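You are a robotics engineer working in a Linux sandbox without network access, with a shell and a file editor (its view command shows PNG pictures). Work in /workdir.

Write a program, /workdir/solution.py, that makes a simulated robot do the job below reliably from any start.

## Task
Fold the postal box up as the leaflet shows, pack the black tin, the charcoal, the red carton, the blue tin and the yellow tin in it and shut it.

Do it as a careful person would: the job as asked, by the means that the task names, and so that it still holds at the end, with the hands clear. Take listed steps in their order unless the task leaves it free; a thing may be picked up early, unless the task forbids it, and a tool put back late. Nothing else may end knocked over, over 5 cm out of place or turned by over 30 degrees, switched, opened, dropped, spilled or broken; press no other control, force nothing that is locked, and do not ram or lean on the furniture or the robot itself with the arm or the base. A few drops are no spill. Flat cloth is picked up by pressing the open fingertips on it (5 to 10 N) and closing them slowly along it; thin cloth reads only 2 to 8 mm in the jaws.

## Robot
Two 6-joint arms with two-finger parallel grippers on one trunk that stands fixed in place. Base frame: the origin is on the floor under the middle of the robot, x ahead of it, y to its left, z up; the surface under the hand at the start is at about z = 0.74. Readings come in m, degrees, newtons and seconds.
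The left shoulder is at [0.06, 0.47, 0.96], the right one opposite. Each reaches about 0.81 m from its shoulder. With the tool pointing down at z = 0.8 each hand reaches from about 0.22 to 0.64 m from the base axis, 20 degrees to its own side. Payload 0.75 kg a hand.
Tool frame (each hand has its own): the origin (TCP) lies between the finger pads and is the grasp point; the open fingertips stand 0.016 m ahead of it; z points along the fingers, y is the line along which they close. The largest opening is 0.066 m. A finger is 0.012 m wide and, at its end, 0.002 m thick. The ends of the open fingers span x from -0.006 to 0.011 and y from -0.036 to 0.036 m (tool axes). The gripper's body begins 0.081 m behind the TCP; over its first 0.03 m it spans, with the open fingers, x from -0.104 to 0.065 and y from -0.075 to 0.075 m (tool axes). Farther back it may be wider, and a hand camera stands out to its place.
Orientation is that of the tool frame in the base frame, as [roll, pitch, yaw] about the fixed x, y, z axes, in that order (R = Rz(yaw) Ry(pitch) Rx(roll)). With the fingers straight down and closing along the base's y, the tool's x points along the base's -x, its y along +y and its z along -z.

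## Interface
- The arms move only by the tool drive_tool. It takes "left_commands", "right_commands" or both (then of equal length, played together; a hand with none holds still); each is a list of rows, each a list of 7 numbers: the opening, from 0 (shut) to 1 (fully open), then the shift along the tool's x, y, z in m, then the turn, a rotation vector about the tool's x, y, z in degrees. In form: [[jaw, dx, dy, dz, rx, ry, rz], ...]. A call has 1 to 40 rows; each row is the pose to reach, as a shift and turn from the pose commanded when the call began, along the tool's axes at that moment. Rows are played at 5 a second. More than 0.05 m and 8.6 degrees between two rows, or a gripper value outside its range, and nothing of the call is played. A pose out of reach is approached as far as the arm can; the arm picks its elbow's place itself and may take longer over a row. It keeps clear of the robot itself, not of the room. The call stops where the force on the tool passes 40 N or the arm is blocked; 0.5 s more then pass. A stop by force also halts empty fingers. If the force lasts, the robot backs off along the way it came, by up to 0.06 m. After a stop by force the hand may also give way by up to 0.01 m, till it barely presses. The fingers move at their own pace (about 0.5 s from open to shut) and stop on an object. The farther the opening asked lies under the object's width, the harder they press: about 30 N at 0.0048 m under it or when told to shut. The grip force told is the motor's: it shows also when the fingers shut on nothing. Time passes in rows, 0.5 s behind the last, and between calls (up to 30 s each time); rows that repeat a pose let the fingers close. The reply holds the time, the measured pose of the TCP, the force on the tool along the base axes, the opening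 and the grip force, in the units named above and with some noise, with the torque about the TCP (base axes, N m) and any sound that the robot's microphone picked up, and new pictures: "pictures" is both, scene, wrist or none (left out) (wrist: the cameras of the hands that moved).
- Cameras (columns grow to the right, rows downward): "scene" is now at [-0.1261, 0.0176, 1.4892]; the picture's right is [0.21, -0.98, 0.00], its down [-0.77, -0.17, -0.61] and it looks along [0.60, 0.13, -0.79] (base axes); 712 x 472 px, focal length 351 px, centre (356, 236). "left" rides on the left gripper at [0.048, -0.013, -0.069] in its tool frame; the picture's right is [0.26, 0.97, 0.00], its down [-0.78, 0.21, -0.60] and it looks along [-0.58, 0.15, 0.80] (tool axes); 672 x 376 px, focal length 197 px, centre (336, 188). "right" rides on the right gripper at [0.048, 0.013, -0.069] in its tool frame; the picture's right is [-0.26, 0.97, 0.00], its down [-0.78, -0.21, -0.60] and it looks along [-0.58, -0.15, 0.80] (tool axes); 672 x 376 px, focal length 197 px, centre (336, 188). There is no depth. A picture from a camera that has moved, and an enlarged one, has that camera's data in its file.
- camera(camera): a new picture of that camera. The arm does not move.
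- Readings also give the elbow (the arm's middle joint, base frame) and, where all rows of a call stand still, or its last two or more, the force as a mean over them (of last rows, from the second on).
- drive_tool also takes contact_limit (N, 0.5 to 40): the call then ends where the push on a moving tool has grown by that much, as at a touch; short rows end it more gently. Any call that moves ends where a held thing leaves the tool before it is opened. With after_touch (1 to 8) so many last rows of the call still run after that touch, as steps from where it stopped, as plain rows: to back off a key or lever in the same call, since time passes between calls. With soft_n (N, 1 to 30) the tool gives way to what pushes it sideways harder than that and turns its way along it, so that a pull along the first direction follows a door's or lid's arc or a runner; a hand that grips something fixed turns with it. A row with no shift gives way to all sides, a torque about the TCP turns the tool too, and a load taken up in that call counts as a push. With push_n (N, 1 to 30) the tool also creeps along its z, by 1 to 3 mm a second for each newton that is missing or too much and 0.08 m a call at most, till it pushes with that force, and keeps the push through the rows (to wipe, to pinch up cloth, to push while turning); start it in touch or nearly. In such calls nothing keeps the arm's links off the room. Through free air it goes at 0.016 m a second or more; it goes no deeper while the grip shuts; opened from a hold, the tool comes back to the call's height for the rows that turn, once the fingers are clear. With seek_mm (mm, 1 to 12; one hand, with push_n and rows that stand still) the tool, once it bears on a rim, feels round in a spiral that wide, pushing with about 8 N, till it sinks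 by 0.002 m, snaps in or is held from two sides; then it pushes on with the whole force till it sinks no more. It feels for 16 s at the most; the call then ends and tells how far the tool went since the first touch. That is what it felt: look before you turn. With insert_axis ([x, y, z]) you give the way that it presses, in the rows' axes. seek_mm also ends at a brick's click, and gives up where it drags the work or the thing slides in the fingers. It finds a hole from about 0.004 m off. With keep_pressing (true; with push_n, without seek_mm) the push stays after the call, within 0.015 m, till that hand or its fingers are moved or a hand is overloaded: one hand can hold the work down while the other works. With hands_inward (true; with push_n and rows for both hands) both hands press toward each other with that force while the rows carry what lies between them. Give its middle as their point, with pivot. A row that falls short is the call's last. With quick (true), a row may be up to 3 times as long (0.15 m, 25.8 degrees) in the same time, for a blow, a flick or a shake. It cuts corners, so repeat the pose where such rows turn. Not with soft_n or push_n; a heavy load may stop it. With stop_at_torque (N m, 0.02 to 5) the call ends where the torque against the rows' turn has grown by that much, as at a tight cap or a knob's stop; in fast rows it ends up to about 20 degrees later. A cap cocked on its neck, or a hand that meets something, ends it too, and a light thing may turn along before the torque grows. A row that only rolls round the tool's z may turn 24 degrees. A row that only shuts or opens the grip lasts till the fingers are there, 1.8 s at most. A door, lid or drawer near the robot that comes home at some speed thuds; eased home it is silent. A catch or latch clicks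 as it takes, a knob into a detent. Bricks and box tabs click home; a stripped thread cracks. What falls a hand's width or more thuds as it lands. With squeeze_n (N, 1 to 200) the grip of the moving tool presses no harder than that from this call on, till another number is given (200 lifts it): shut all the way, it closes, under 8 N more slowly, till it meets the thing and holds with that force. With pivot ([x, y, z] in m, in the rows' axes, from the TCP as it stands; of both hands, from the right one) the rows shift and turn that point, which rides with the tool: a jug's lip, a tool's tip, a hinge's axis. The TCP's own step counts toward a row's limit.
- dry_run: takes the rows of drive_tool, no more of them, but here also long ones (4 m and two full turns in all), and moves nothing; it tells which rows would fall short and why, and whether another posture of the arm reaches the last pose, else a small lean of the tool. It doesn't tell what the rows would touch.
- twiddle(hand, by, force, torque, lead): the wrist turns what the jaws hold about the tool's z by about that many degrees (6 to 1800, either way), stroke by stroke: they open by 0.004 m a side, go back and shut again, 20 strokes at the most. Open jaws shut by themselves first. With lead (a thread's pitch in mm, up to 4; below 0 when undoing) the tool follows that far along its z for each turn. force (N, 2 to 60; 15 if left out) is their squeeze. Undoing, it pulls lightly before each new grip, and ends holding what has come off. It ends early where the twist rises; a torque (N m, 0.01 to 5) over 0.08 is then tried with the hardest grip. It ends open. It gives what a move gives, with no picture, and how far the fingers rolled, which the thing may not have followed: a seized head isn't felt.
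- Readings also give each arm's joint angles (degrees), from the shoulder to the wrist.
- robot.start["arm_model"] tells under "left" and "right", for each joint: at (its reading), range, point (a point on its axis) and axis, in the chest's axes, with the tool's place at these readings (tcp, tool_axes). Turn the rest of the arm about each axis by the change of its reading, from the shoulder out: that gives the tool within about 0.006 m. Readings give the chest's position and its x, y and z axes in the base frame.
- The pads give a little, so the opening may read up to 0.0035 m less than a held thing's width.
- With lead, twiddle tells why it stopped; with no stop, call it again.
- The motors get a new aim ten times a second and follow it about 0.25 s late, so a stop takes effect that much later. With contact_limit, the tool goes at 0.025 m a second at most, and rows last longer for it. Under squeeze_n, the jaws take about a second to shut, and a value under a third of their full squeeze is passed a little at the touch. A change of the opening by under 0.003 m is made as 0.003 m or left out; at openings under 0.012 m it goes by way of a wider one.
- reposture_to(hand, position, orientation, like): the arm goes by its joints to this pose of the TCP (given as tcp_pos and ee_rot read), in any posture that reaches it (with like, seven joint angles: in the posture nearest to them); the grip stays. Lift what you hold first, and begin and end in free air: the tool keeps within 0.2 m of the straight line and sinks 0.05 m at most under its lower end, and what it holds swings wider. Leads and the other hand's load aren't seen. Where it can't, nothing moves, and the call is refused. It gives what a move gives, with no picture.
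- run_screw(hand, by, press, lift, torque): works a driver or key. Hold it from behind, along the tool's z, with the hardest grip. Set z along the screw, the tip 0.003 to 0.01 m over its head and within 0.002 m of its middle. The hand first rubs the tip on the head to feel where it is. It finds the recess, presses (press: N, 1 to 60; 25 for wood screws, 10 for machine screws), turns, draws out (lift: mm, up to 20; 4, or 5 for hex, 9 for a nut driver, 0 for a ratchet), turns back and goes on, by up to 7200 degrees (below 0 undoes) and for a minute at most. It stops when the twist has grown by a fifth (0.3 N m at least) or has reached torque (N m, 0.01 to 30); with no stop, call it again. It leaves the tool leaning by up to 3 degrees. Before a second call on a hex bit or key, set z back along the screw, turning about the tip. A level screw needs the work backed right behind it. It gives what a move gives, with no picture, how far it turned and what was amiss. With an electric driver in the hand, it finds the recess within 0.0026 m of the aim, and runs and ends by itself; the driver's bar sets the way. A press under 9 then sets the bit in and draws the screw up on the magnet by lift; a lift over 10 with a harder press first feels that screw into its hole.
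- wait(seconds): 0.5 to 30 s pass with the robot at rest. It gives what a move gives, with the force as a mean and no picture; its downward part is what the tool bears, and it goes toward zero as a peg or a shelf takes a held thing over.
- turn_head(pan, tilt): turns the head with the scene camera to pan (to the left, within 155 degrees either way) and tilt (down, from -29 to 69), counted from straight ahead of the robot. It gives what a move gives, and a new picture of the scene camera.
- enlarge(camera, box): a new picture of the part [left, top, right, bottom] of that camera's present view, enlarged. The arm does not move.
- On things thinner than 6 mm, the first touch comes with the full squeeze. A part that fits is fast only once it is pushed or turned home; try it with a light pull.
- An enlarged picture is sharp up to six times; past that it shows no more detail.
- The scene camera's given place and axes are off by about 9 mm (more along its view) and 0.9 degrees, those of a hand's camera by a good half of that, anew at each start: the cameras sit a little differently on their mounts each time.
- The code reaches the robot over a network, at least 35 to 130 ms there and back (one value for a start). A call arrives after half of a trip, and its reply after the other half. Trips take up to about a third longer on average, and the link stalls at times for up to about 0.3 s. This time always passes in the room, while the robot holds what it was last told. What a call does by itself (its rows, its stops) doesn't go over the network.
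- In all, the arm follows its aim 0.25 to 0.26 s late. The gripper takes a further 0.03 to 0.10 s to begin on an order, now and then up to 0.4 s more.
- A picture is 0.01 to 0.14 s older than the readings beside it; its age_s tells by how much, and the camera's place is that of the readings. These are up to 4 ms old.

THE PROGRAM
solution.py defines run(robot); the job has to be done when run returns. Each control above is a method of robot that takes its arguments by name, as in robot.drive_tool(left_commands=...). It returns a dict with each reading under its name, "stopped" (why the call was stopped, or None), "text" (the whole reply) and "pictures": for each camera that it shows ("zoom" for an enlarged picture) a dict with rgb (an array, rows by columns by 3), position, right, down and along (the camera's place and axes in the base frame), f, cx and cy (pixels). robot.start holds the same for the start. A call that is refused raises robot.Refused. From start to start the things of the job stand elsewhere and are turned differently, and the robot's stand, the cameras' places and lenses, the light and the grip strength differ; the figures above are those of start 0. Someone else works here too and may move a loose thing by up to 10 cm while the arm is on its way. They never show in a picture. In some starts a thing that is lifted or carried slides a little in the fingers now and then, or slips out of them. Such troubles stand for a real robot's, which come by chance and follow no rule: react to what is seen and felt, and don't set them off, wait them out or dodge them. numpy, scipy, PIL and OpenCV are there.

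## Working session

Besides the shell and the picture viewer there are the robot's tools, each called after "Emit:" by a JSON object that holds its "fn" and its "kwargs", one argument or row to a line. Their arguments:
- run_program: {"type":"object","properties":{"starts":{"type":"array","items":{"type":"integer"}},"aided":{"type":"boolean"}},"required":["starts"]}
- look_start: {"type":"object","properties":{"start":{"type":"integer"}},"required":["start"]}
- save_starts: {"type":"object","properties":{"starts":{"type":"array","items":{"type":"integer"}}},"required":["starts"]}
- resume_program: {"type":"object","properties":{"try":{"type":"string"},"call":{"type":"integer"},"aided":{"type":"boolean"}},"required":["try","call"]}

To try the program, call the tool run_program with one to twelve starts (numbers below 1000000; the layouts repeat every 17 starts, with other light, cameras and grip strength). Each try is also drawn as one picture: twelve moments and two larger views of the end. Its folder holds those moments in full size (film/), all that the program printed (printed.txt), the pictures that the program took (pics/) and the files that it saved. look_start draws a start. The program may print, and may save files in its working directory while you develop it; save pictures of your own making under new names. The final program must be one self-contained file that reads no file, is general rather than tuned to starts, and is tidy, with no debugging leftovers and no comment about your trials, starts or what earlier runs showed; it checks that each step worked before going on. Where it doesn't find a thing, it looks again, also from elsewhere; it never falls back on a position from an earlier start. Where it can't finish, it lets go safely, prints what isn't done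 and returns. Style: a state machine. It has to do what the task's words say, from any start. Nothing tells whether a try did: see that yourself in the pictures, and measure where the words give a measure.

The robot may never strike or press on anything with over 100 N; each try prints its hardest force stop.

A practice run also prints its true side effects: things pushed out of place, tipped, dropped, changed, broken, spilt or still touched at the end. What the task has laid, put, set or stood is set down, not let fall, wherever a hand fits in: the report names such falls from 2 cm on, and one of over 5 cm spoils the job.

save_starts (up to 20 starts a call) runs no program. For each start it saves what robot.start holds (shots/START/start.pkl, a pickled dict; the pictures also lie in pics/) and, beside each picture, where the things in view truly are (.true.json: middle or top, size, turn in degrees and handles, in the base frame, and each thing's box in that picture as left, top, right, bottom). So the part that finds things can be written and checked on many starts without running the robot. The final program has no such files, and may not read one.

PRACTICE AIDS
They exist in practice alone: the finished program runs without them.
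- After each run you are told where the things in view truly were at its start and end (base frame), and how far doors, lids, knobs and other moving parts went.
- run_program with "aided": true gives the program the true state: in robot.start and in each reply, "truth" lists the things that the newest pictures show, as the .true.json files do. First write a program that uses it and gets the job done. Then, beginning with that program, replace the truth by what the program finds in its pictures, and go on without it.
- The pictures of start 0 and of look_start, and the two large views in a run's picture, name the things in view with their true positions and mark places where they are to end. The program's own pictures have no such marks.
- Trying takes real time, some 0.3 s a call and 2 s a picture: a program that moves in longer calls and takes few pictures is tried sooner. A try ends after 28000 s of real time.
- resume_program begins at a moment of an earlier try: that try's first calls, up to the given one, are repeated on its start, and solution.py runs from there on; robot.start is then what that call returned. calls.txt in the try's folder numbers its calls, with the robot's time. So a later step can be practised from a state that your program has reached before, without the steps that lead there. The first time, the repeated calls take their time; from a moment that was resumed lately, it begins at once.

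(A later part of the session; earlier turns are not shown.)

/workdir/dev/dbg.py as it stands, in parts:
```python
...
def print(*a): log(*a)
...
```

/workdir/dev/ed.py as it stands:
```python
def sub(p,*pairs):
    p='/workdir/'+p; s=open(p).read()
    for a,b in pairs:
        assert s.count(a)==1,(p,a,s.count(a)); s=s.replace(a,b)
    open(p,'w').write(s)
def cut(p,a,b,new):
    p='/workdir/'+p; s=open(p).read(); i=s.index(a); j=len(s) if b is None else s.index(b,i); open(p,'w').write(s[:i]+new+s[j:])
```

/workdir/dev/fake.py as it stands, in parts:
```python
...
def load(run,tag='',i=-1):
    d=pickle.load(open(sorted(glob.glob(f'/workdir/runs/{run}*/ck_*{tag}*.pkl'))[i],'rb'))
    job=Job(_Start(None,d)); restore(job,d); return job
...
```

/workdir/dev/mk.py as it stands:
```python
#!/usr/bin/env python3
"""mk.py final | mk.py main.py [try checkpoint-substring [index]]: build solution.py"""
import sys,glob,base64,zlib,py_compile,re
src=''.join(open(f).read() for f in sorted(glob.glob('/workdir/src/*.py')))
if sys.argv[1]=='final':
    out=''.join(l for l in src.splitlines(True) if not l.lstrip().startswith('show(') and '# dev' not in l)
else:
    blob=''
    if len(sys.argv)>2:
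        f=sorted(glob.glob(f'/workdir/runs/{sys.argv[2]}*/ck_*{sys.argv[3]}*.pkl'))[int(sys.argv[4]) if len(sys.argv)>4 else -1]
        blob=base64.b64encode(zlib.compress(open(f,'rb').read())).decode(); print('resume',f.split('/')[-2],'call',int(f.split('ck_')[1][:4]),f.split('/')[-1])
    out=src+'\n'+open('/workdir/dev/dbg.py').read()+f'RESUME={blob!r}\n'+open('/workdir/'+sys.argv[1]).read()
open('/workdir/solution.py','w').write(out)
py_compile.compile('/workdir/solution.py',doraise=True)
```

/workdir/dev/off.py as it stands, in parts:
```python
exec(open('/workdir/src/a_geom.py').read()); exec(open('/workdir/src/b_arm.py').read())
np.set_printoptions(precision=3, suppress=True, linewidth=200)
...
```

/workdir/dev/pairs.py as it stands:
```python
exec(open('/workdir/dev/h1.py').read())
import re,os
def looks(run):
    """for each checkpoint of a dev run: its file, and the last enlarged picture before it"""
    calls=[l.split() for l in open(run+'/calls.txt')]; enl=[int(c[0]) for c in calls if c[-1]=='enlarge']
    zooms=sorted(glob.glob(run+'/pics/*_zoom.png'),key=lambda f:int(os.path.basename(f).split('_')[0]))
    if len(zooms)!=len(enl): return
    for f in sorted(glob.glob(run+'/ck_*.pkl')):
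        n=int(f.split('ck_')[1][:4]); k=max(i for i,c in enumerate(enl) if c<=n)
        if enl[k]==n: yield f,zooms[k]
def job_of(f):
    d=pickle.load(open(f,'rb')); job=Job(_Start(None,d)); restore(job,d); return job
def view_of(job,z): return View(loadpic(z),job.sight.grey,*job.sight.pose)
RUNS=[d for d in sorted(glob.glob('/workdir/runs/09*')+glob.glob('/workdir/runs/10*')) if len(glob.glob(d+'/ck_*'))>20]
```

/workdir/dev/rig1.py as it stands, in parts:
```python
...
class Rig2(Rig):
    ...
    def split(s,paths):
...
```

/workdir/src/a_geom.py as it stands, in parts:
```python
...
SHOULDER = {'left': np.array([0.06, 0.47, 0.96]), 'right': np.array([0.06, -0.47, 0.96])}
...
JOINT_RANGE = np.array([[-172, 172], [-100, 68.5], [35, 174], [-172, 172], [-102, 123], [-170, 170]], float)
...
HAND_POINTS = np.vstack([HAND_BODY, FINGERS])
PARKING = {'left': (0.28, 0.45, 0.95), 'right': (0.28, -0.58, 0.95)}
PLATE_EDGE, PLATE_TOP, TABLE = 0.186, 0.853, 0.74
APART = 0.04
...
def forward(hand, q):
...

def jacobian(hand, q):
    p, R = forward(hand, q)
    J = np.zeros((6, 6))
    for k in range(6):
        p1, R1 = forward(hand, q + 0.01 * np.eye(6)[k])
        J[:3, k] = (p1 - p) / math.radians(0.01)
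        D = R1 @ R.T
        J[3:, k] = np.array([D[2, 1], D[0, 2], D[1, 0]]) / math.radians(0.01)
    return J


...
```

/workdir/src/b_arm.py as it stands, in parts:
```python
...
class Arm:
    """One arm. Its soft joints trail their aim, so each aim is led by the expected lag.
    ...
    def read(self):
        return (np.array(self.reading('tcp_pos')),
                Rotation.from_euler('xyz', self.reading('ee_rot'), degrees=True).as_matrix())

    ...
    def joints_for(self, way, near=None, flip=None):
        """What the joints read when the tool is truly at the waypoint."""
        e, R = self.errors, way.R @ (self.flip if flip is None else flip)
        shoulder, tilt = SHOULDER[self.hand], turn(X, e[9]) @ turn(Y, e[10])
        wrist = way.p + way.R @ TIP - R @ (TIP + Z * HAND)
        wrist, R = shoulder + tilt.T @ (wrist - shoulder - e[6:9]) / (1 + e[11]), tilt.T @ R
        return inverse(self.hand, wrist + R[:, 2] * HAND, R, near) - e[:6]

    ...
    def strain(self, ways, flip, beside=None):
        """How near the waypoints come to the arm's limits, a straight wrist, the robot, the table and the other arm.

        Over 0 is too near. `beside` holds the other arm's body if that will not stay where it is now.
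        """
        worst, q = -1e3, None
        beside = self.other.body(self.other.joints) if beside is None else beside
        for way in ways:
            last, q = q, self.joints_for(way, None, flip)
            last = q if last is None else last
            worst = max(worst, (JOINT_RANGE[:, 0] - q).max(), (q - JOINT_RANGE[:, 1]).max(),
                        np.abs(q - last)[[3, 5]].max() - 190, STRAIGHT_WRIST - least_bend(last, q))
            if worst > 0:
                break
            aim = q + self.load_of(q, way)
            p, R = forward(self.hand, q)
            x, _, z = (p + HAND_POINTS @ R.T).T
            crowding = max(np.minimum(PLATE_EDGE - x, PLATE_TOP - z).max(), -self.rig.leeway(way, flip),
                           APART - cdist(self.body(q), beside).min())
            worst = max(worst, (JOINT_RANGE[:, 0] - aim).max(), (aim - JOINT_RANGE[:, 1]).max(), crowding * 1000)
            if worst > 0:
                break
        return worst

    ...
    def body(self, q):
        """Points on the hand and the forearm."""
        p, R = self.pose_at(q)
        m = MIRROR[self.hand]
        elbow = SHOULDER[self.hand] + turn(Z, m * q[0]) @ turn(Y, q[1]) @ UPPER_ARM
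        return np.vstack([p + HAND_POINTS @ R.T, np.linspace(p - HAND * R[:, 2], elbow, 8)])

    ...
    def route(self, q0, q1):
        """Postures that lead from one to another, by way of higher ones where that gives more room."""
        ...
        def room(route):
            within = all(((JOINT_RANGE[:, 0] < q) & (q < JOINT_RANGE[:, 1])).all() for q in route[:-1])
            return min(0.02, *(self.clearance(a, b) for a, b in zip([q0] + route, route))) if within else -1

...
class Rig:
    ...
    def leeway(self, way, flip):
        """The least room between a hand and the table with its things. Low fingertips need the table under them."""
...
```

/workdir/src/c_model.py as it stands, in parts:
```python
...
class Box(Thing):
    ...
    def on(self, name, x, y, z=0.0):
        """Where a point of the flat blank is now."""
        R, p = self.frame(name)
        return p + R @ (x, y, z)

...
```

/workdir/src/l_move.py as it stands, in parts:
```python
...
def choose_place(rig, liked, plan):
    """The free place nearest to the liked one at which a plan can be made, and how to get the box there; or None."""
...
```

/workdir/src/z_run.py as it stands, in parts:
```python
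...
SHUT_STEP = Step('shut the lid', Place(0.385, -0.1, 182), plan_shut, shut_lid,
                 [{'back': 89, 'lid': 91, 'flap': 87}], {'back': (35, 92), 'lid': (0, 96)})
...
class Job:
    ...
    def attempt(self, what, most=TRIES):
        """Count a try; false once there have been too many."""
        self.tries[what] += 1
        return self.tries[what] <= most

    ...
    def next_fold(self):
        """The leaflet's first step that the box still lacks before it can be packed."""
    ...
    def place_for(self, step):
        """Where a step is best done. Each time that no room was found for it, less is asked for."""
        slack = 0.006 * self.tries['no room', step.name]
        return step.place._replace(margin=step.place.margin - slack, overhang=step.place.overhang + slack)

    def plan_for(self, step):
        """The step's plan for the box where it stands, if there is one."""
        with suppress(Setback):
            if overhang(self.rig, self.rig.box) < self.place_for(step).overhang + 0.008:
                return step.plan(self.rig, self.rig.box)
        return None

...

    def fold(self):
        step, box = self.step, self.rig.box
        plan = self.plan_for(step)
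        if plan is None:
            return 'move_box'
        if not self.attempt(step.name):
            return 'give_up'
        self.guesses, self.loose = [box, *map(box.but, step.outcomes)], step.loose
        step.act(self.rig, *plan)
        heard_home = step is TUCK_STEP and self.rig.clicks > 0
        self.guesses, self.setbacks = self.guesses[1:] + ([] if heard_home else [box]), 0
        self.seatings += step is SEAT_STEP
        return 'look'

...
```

```bash
cd /workdir && cat > /tmp/q.py <<'E'
exec(open('/workdir/dev/h1.py').read())
D=pickle.load(open('/workdir/runs/110_start235/probe.pkl','rb'))
bad=np.array(['no clear' in t for _,_,t in D]); good=np.array(['every row' in t for _,_,t in D]); print('n',bad.sum(),good.sum())
Q=np.array([q for _,q,_ in D]); P=[]
for h,q,_ in D:
    p,R=forward('right',q); P.append(p+HAND_POINTS@R.T)
P=np.array(P); S=SHOULDER['right']
# carve: points of good poses are free
G=P[~bad].reshape(-1,3)
from scipy.spatial import cKDTree
tree=cKDTree(G); d,_=tree.query(P[bad].reshape(-1,3)); d=d.reshape(bad.sum(),-1); W=P[bad][np.arange(bad.sum()),d.argmax(axis=1)]
ims=[]
for (i,j),(a,b) in (((0,1),(-0.15,-0.7)),((0,2),(-0.15,0.7)),((1,2),(-0.7,0.7))):
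    im=np.zeros((700,700,3),np.uint8); f=lambda v:(int((v[i]-a)*1000),699-int((v[j]-b)*1000))
    sel=G[(G[:,2]<1.05)] if j==1 else G[np.abs(G[:,1]+0.47)<0.06] if i==0 else G[G[:,0]<0.11]
    for v in sel: cv2.circle(im,f(v),0,(0,200,0),-1)
    for v in W: cv2.circle(im,f(v),2,(0,0,255),-1)
    cv2.circle(im,f(S),5,(255,255,255),1); ims.append(im[:,:450] if i==0 else im)
cv2.imwrite('/tmp/a.png',np.hstack(ims))
for name,v in (('q3',Q[:,2]),('q2',-Q[:,1]),('shoulder',-np.linalg.norm(P-S,axis=2).min(axis=1)),('xmin',-P[...,0].min(axis=1))):
    print(name,'bad',np.percentile(v[bad],(0,5,25,50,75)),'ok',np.percentile(v[~bad],(50,75,95,99,100)))
E
python3 /tmp/q.py | grep -v "^ "
```

```text
n 247 669
q3 bad [130.388 152.77  162.586 167.614 170.755] ok [152.275 163.133 171.784 173.452 173.985]
q2 bad [-28.321 -13.684  21.07   42.128  65.96 ] ok [33.737 58.16  88.808 97.515 99.889]
shoulder bad [-0.145 -0.08  -0.058 -0.043 -0.031] ok [-0.113 -0.079 -0.052 -0.041 -0.031]
xmin bad [-0.166 -0.112 -0.058 -0.018  0.005] ok [-0.074 -0.025  0.017  0.057  0.104]
```

View /tmp/a.png

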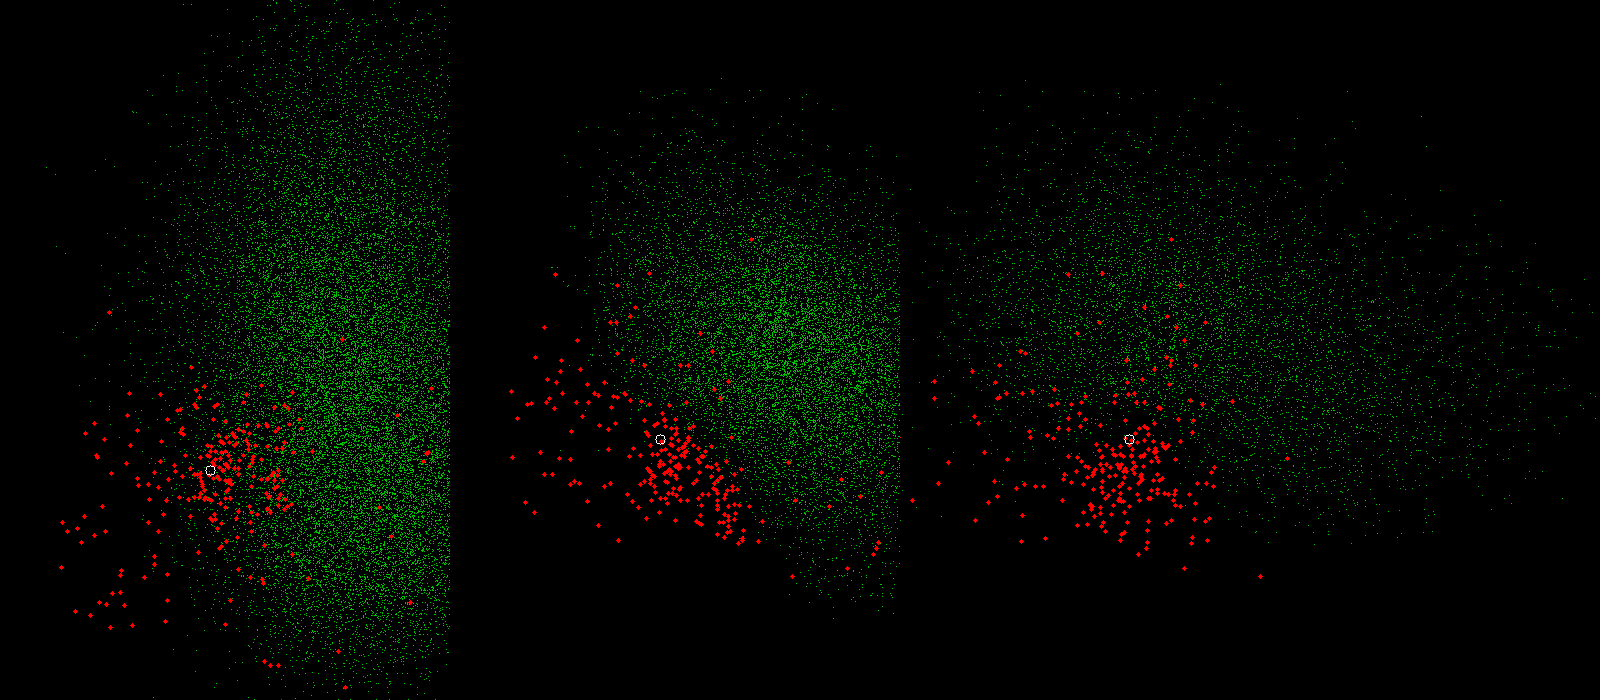

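```bash
cd /workdir && cat >> /tmp/q.py <<'E'
def dist(P,top,dx=0):
    d=P-S-(dx,0,0); d[...,2]=np.maximum(0,d[...,2]-top); return np.linalg.norm(d,axis=-1).min(axis=-1)
q0=np.array([29.5,-65.15,163.57,4.18,48.77,48.69]); p,R=forward('right',q0); P0=p+HAND_POINTS@R.T
for top in (-0.06,-0.04,-0.02,0):
    d=dist(P,top); print('top',top,'fail pose',dist(P0,top).round(3),dist(P0-0.013*X,top).round(3),[(t,int((d[bad]>t).sum()),int((d[good]<t).sum())) for t in (0.06,0.07,0.08,0.09,0.1,0.11,0.12)])
d=dist(P,0)
for i in np.where(bad&(d>0.08))[0]: print('x',D[i][0],Q[i].round(),d[i].round(3),D[i][2][30:80])
print('fail pts',[(HAND_POINTS[k].round(3).tolist(),P0[k].round(3).tolist()) for k in np.argsort(np.linalg.norm(P0-S,axis=1))[:3]])
E
python3 /tmp/q.py | grep -v "^ " | tail -n +6
```

```text
top -0.06 fail pose 0.077 0.068 [(0.06, 138, 1), (0.07, 91, 3), (0.08, 60, 13), (0.09, 33, 42), (0.1, 13, 77), (0.11, 5, 123), (0.12, 1, 169)]
top -0.04 fail pose 0.065 0.055 [(0.06, 100, 2), (0.07, 58, 14), (0.08, 28, 43), (0.09, 14, 82), (0.1, 4, 134), (0.11, 0, 191), (0.12, 0, 246)]
top -0.02 fail pose 0.059 0.047 [(0.06, 71, 15), (0.07, 34, 46), (0.08, 14, 91), (0.09, 5, 145), (0.1, 2, 200), (0.11, 0, 250), (0.12, 0, 292)]
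top 0 fail pose 0.058 0.046 [(0.06, 43, 51), (0.07, 18, 95), (0.08, 9, 148), (0.09, 4, 204), (0.1, 2, 243), (0.11, 0, 287), (0.12, 0, 337)]
x right [  6. -38. 167.  76.  18. 101.] 0.09 ow 1 (row 1: the arm would meet the robot's body; 
x right [-12.  28. 144.  50.  84. 105.] 0.084 ow 1 (row 1: the arm would meet the robot's body; 
x right [  2. -13. 143. -16.  84. -52.] 0.086 ow 1 (row 1: the arm would meet the robot's body; 
x right [ -71.   -3.  146.   25.   74. -124.] 0.097 ow 1 (row 1: the arm would meet the robot's body; 
x right [-36. -39. 158.  82. 112. 105.] 0.082 ow 1 (row 1: the arm would meet the robot's body; 
x right [ -18.   22.  130.    8.   86. -130.] 0.109 ow 1 (row 1: the arm would meet the robot's body; 
x left [-26.  15. 131.  -1. 110.  93.] 0.085 w 1 (row 1: the arm would meet the robot's body; s
x left [-11. -15. 157.   8.  24. 157.] 0.085 w 1 (row 1: the arm would meet the robot's body; s
x left [ 13.  17. 147. -45.  79. 169.] 0.104 w 1 (row 1: the arm would meet the robot's body; s
fail pts [([0.03, -0.07, -0.074], [0.116, -0.454, 0.95]), ([0.0, -0.075, -0.111], [0.124, -0.482, 0.988]), ([0.04, -0.04, -0.16], [0.076, -0.451, 1.033])]
```

```bash
cd /workdir && cat > /tmp/w.py <<'E'
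exec(open('/workdir/dev/pairs.py').read())
old=Arm.strain; rec=[]
def strain(self,ways,flip,beside=None):
    s=old(self,ways,flip,beside)
    if s<=0:
        P=np.vstack([(lambda p,R:p+HAND_POINTS@R.T)(*forward(self.hand,self.joints_for(w,None,flip))) for w in ways])-SHOULDER[self.hand]
        P[:,2]=np.maximum(0,P[:,2]); rec.append(np.linalg.norm(P,axis=1).min())
    return s
Arm.strain=strain
import collections; T=collections.defaultdict(list)
for run in RUNS[::-1][int(sys.argv[1])::2]:
    log=open(run+'/log.txt').read()
    for f in sorted(glob.glob(run+'/ck_*')):
        n=int(f.split('ck_')[1][:4])
        if f'[{n}] == move_box' in log or f'[{n}] == fold' not in log: continue
        j=job_of(f); step=j.next_fold()
        if step is None or j.folded: continue
        rec.clear(); plan=j.plan_for(step)
        if plan is not None and rec: T[step.name].append(min(rec[-3:]))
for k,v in T.items(): print(f'{k[:34]:34}',len(v),np.sort(v)[:5].round(3),np.median(v).round(3))
E
export OMP_NUM_THREADS=1 OPENBLAS_NUM_THREADS=1
python3 /tmp/w.py 0 > /tmp/g0.txt 2>&1 & python3 /tmp/w.py 1 > /tmp/g1.txt 2>&1; wait; cat /tmp/g0.txt /tmp/g1.txt | sort; cat src/l_move.py
```

```text
bend the far side                  17 [0.192 0.23  0.238 0.242 0.242] 0.244
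bend the far side                  18 [0.237 0.24  0.241 0.242 0.243] 0.245
bend the near side                 17 [0.156 0.168 0.192 0.221 0.222] 0.232
bend the near side                 18 [0.152 0.156 0.165 0.166 0.168] 0.236
fold in the far back ear           17 [0.343 0.346 0.347 0.352 0.356] 0.36
fold in the far back ear           18 [0.345 0.347 0.35  0.353 0.353] 0.36
fold in the far front ear          17 [0.364 0.367 0.394 0.396 0.403] 0.433
fold in the far front ear          18 [0.318 0.322 0.361 0.384 0.388] 0.42
fold in the far wing               17 [0.209 0.257 0.265 0.278 0.291] 0.311
fold in the far wing               17 [0.262 0.267 0.294 0.296 0.297] 0.313
fold in the near back ear          17 [0.151 0.162 0.164 0.166 0.166] 0.172
fold in the near back ear          18 [0.157 0.16  0.163 0.164 0.166] 0.169
fold in the near front ear         17 [0.313 0.324 0.328 0.336 0.342] 0.36
fold in the near front ear         18 [0.316 0.33  0.33  0.33  0.332] 0.361
fold in the near wing              17 [0.057 0.091 0.091 0.095 0.099] 0.105
fold in the near wing              17 [0.099 0.103 0.105 0.106 0.108] 0.109
fold the back wall up              17 [0.171 0.301 0.303 0.305 0.308] 0.31
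fold the back wall up              17 [0.307 0.307 0.307 0.308 0.308] 0.31
fold the far side up               17 [0.251 0.262 0.271 0.289 0.291] 0.301
fold the far side up               18 [0.265 0.279 0.285 0.291 0.294] 0.298
fold the flap in                   17 [0.073 0.127 0.193 0.201 0.203] 0.208
fold the flap in                   17 [0.082 0.086 0.202 0.202 0.203] 0.21
fold the front wall up             17 [0.157 0.159 0.161 0.164 0.165] 0.181
fold the front wall up             18 [0.156 0.161 0.162 0.164 0.166] 0.2
fold the inner wall down           17 [0.387 0.395 0.397 0.398 0.401] 0.403
fold the inner wall down           23 [0.397 0.398 0.398 0.399 0.4  ] 0.41
fold the near side up              17 [0.186 0.201 0.217 0.232 0.232] 0.237
fold the near side up              18 [0.181 0.185 0.192 0.214 0.214] 0.236
lift the back ear of the far side  17 [0.231 0.238 0.242 0.242 0.244] 0.248
lift the back ear of the far side  18 [0.239 0.24  0.24  0.241 0.241] 0.246
lift the back ear of the near side 17 [0.199 0.211 0.229 0.232 0.24 ] 0.254
lift the back ear of the near side 18 [0.211 0.228 0.229 0.23  0.239] 0.248
press the tabs home                17 [0.404 0.408 0.408 0.408 0.409] 0.422
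press the tabs home                17 [0.411 0.412 0.412 0.413 0.414] 0.419
press the tabs home again, as hold 17 [0.399 0.399 0.403 0.406 0.407] 0.418
press the tabs home again, as hold 17 [0.407 0.408 0.409 0.41  0.411] 0.417
raise the far side                 17 [0.336 0.349 0.369 0.379 0.38 ] 0.387
raise the far side                 18 [0.352 0.373 0.378 0.378 0.382] 0.386
raise the near side                17 [0.174 0.194 0.209 0.224 0.225] 0.247
raise the near side                18 [0.171 0.172 0.176 0.206 0.208] 0.252


# ------------------------------------------------------------ moving the box
# Each fold is within the arms' reach only at some places, so the right hand slides the box there first.

PLACES = np.array(list(itertools.product(np.arange(0.33, 0.5, 0.0125), np.arange(-0.3, 0, 0.008), range(150, 211, 6))))

# Where a step is best done; how near the box may come to other things there, and how far it may overhang the table.
Place = namedtuple('Place', 'x y yaw margin overhang', defaults=[0.008, 0.004])


def overhang(rig, box):
    return rig.table.edge - box.place('floor', PANELS['floor'].outline)[:, 0].min()


def slide(box, goal):
    """The box at small steps on its way to another place."""
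    change = {'x': goal['x'] - box['x'], 'y': goal['y'] - box['y'], 'yaw': wrap(goal['yaw'] - box['yaw'])}
    size = max(math.hypot(change['x'], change['y']) / 0.01, abs(change['yaw']) / 3, 1)
    return [box.but({name: box[name] + t * d for name, d in change.items()}) for t in steps(0, 1, 1 / size)]


def drag_way(box, y, force=0):
    return tip_way(box(0, y, CARD), tool_axes(box.y), 0, force=-force * Z)


def carry_by_side(rig, goal, *grasp):
    arm, box = rig.right, rig.box
    take_side(arm, box, *grasp, [hold_way(goal, *grasp)])
    arm.move(*[hold_way(b, *grasp) for b in slide(box, goal)])
    leave_side(arm)


def carry_by_ear(rig, goal, s, pitch):
    arm, box = rig.right, rig.box
    ways = [wrench_way(b, s, pitch, box['side', s]) for b in slide(box, goal)]
    take_ear(arm, box, s, pitch, ways[-1:])
    arm.move(*ways)
    leave_ear(arm)


def drag(rig, goal, y):
    """Slide the blank, without turning it, under the tips of the shut fingers."""
    arm, box = rig.right, rig.box
    anchor(arm, [shifted(drag_way(box, y), h * Z) for h in (0.07, 0.009)] + [drag_way(box, y, 9)], None)
    arm.move(*[shifted(arm.way, b.centre - box.centre) for b in slide(box, goal)])
    lift_anchor(arm)


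def plan_move(rig, box, goal):
    """The way to move the box, and its arguments: by a standing side, by a raised ear, or by the floor."""
    ends = box, goal
    for s, y, pitch in itertools.product((NEAR, FAR), (0.03, -0.03), (0, 15, 30)):
        if box['side', s] > 70 and rig.right.can([hold_way(b, s, y, pitch, rise=h) for b in ends for h in (0, 0.065)]):
            return carry_by_side, s, y, pitch
    for s, pitch in itertools.product((NEAR, FAR), WRENCH_PITCHES):
        if (box['side', s] < 42 and box['ear', s, BACK] > 15
                and rig.right.can([way for b in ends for way in wrench_ways(b, s, pitch)[:2]])):
            return carry_by_ear, s, pitch
    for y in (0.04, 0.0) if abs(wrap(goal['yaw'] - box['yaw'])) < 0.1 and box['front'] < 30 else ():
        if rig.right.can([shifted(drag_way(b, y, 9), h * Z) for b in ends for h in (0, 0.07)]):
            return drag, y
    raise Setback('the box offers no hold')


def choose_place(rig, liked, plan):
    """The free place nearest to the liked one at which a plan can be made, and how to get the box there; or None."""
    box = rig.box
    outline = box.local(np.vstack([box.place(name, rim[0][::2]) for name, rim in RIMS.items()]))

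    def room(b):
        return min(rig.gap(b.place('floor', outline)) - liked.margin, liked.overhang - overhang(rig, b))

    def works(b):
        with suppress(Setback):
            return plan(rig, b)

    turnable = any(box['side', s] > 70 or box['side', s] < 42 and box['ear', s, BACK] > 15 for s in (NEAR, FAR))
    places = PLACES if turnable else np.unique(PLACES * (1, 1, 0) + (0, 0, box['yaw'] % 360), axis=0)
    places = places[np.argsort(np.linalg.norm((places - liked[:3]) / (0.01, 0.015, 4), axis=1))]
    least, fallback, tried = min(-0.004, room(box) - 0.002), None, 0
    for goal in (box.but(dict(zip(('x', 'y', 'yaw'), place))) for place in places):
        if room(goal) < 0:
            continue
        tried += 1
        if tried > (60 if fallback else 1200):
            break
        if works(goal) and min(map(room, slide(box, goal))) >= least:
            with suppress(Setback):
                move = goal, *plan_move(rig, box, goal)
                fallback = fallback or move
                if all(works(goal.but({'x': goal['x'] + dx, 'y': goal['y'] + dy}))
                       for dx, dy in ((0.005, -0.004), (-0.005, 0.004), (0.004, 0.005), (-0.004, -0.005))):
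                    return move
    return fallback
```

```bash
cd /workdir && cat > /tmp/e.py <<'E'
exec(open('/workdir/dev/ed.py').read())
sub('src/a_geom.py',
('PLATE_EDGE, PLATE_TOP, TABLE = 0.186, 0.853, 0.74','PLATE_EDGE, PLATE_TOP, POST_RADIUS, TABLE = 0.186, 0.853, 0.08, 0.74'),
('''def jacobian(hand, q):''','''def room_at_robot(hand, q):
    """How far the hand is from the robot's plate and from the post that its own shoulder stands on."""
    p, R = forward(hand, q)
    points = p + HAND_POINTS @ R.T
    x, y, z = (points - SHOULDER[hand]).T
    return min(np.maximum(points[:, 0] - PLATE_EDGE, points[:, 2] - PLATE_TOP).min(),
               np.linalg.norm([x, y, np.maximum(z, 0)], axis=0).min() - POST_RADIUS)


def jacobian(hand, q):'''))
sub('src/b_arm.py',
('''            p, R = forward(self.hand, q)
            x, _, z = (p + HAND_POINTS @ R.T).T
            crowding = max(np.minimum(PLATE_EDGE - x, PLATE_TOP - z).max(), -self.rig.leeway(way, flip),
                           APART - cdist(self.body(q), beside).min())
            worst = max(worst, (JOINT_RANGE[:, 0] - aim).max(), (aim - JOINT_RANGE[:, 1]).max(), crowding * 1000)
''','''            room = min(room_at_robot(self.hand, q), self.rig.leeway(way, flip), cdist(self.body(q), beside).min() - APART)
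            worst = max(worst, (JOINT_RANGE[:, 0] - aim).max(), (aim - JOINT_RANGE[:, 1]).max(), -room * 1000)
'''),
('''            within = all(((JOINT_RANGE[:, 0] < q) & (q < JOINT_RANGE[:, 1])).all() for q in route[:-1])
''','''            within = all(((JOINT_RANGE[:, 0] < q) & (q < JOINT_RANGE[:, 1])).all() and room_at_robot(self.hand, q) > 0
                         for q in route[:-1])
'''))
sub('src/z_run.py',
('''    def fold(self):
        step, box = self.step, self.rig.box
        plan = self.plan_for(step)
        if plan is None:
''','''    def fold(self):
        """Do a step. The box is moved first if the step is out of reach where it stands, or keeps failing there."""
        step, box = self.step, self.rig.box
        plan = self.plan_for(step)
        if plan is None or self.setbacks >= 3 and not self.folded and self.attempt(('elsewhere', step.name), 1):
'''))
E
python3 /tmp/e.py; python3 dev/mk.py final; python3 dev/lint.py
cat > /tmp/f.py <<'E'
exec(open('/workdir/dev/pairs.py').read())
import collections; out=collections.Counter()
for run in RUNS[::-1][int(sys.argv[1])::2]:
    log=open(run+'/log.txt').read()
    for f in sorted(glob.glob(run+'/ck_*')):
        n=int(f.split('ck_')[1][:4])
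        if not any(f'[{n}] == fold {w}' in log for w in ('fold in the near wing','fold the flap','shut')): continue
        j=job_of(f); step=j.next_fold() or SHUT_STEP; r=[]
        for POST_RADIUS in (0,0.08):
            ok=j.plan_for(step) is not None
            r.append('here' if ok else 'move' if choose_place(j.rig,j.place_for(step),step.plan) else 'none')
        out[step.name,*r]+=1
print(out)
E
export OMP_NUM_THREADS=1 OPENBLAS_NUM_THREADS=1
python3 /tmp/f.py 0 > /tmp/g0.txt 2>&1 & python3 /tmp/f.py 1 > /tmp/g1.txt 2>&1; wait; cat /tmp/g0.txt /tmp/g1.txt
```

```text
once only: []
frame 664 {'name'}
undefined: set()
long: [287] lines 2683
Counter({('fold in the near wing', 'here', 'here'): 17, ('fold the flap in', 'here', 'here'): 17, ('shut the lid', 'here', 'here'): 1})
Counter({('fold the flap in', 'here', 'here'): 17, ('fold in the near wing', 'here', 'here'): 16, ('shut the lid', 'here', 'here'): 1, ('fold in the near wing', 'here', 'move'): 1})
```

```bash
cd /workdir && cat > /tmp/e.py <<'E'
exec(open('/workdir/dev/ed.py').read())
sub('src/b_arm.py',
('''            room = min(room_at_robot(self.hand, q), self.rig.leeway(way, flip), cdist(self.body(q), beside).min() - APART)
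''','''            room = min(room_at_robot(self.hand, q), self.rig.leeway(way, flip),
                       cdist(self.body(q), beside).min() - APART)
'''))
E
python3 /tmp/e.py; python3 dev/mk.py final; python3 dev/lint.py; cp solution.py bak/final_111.py; cp -r src bak/src_111
```

```text
once only: []
frame 665 {'name'}
undefined: set()
long: [] lines 2684
```

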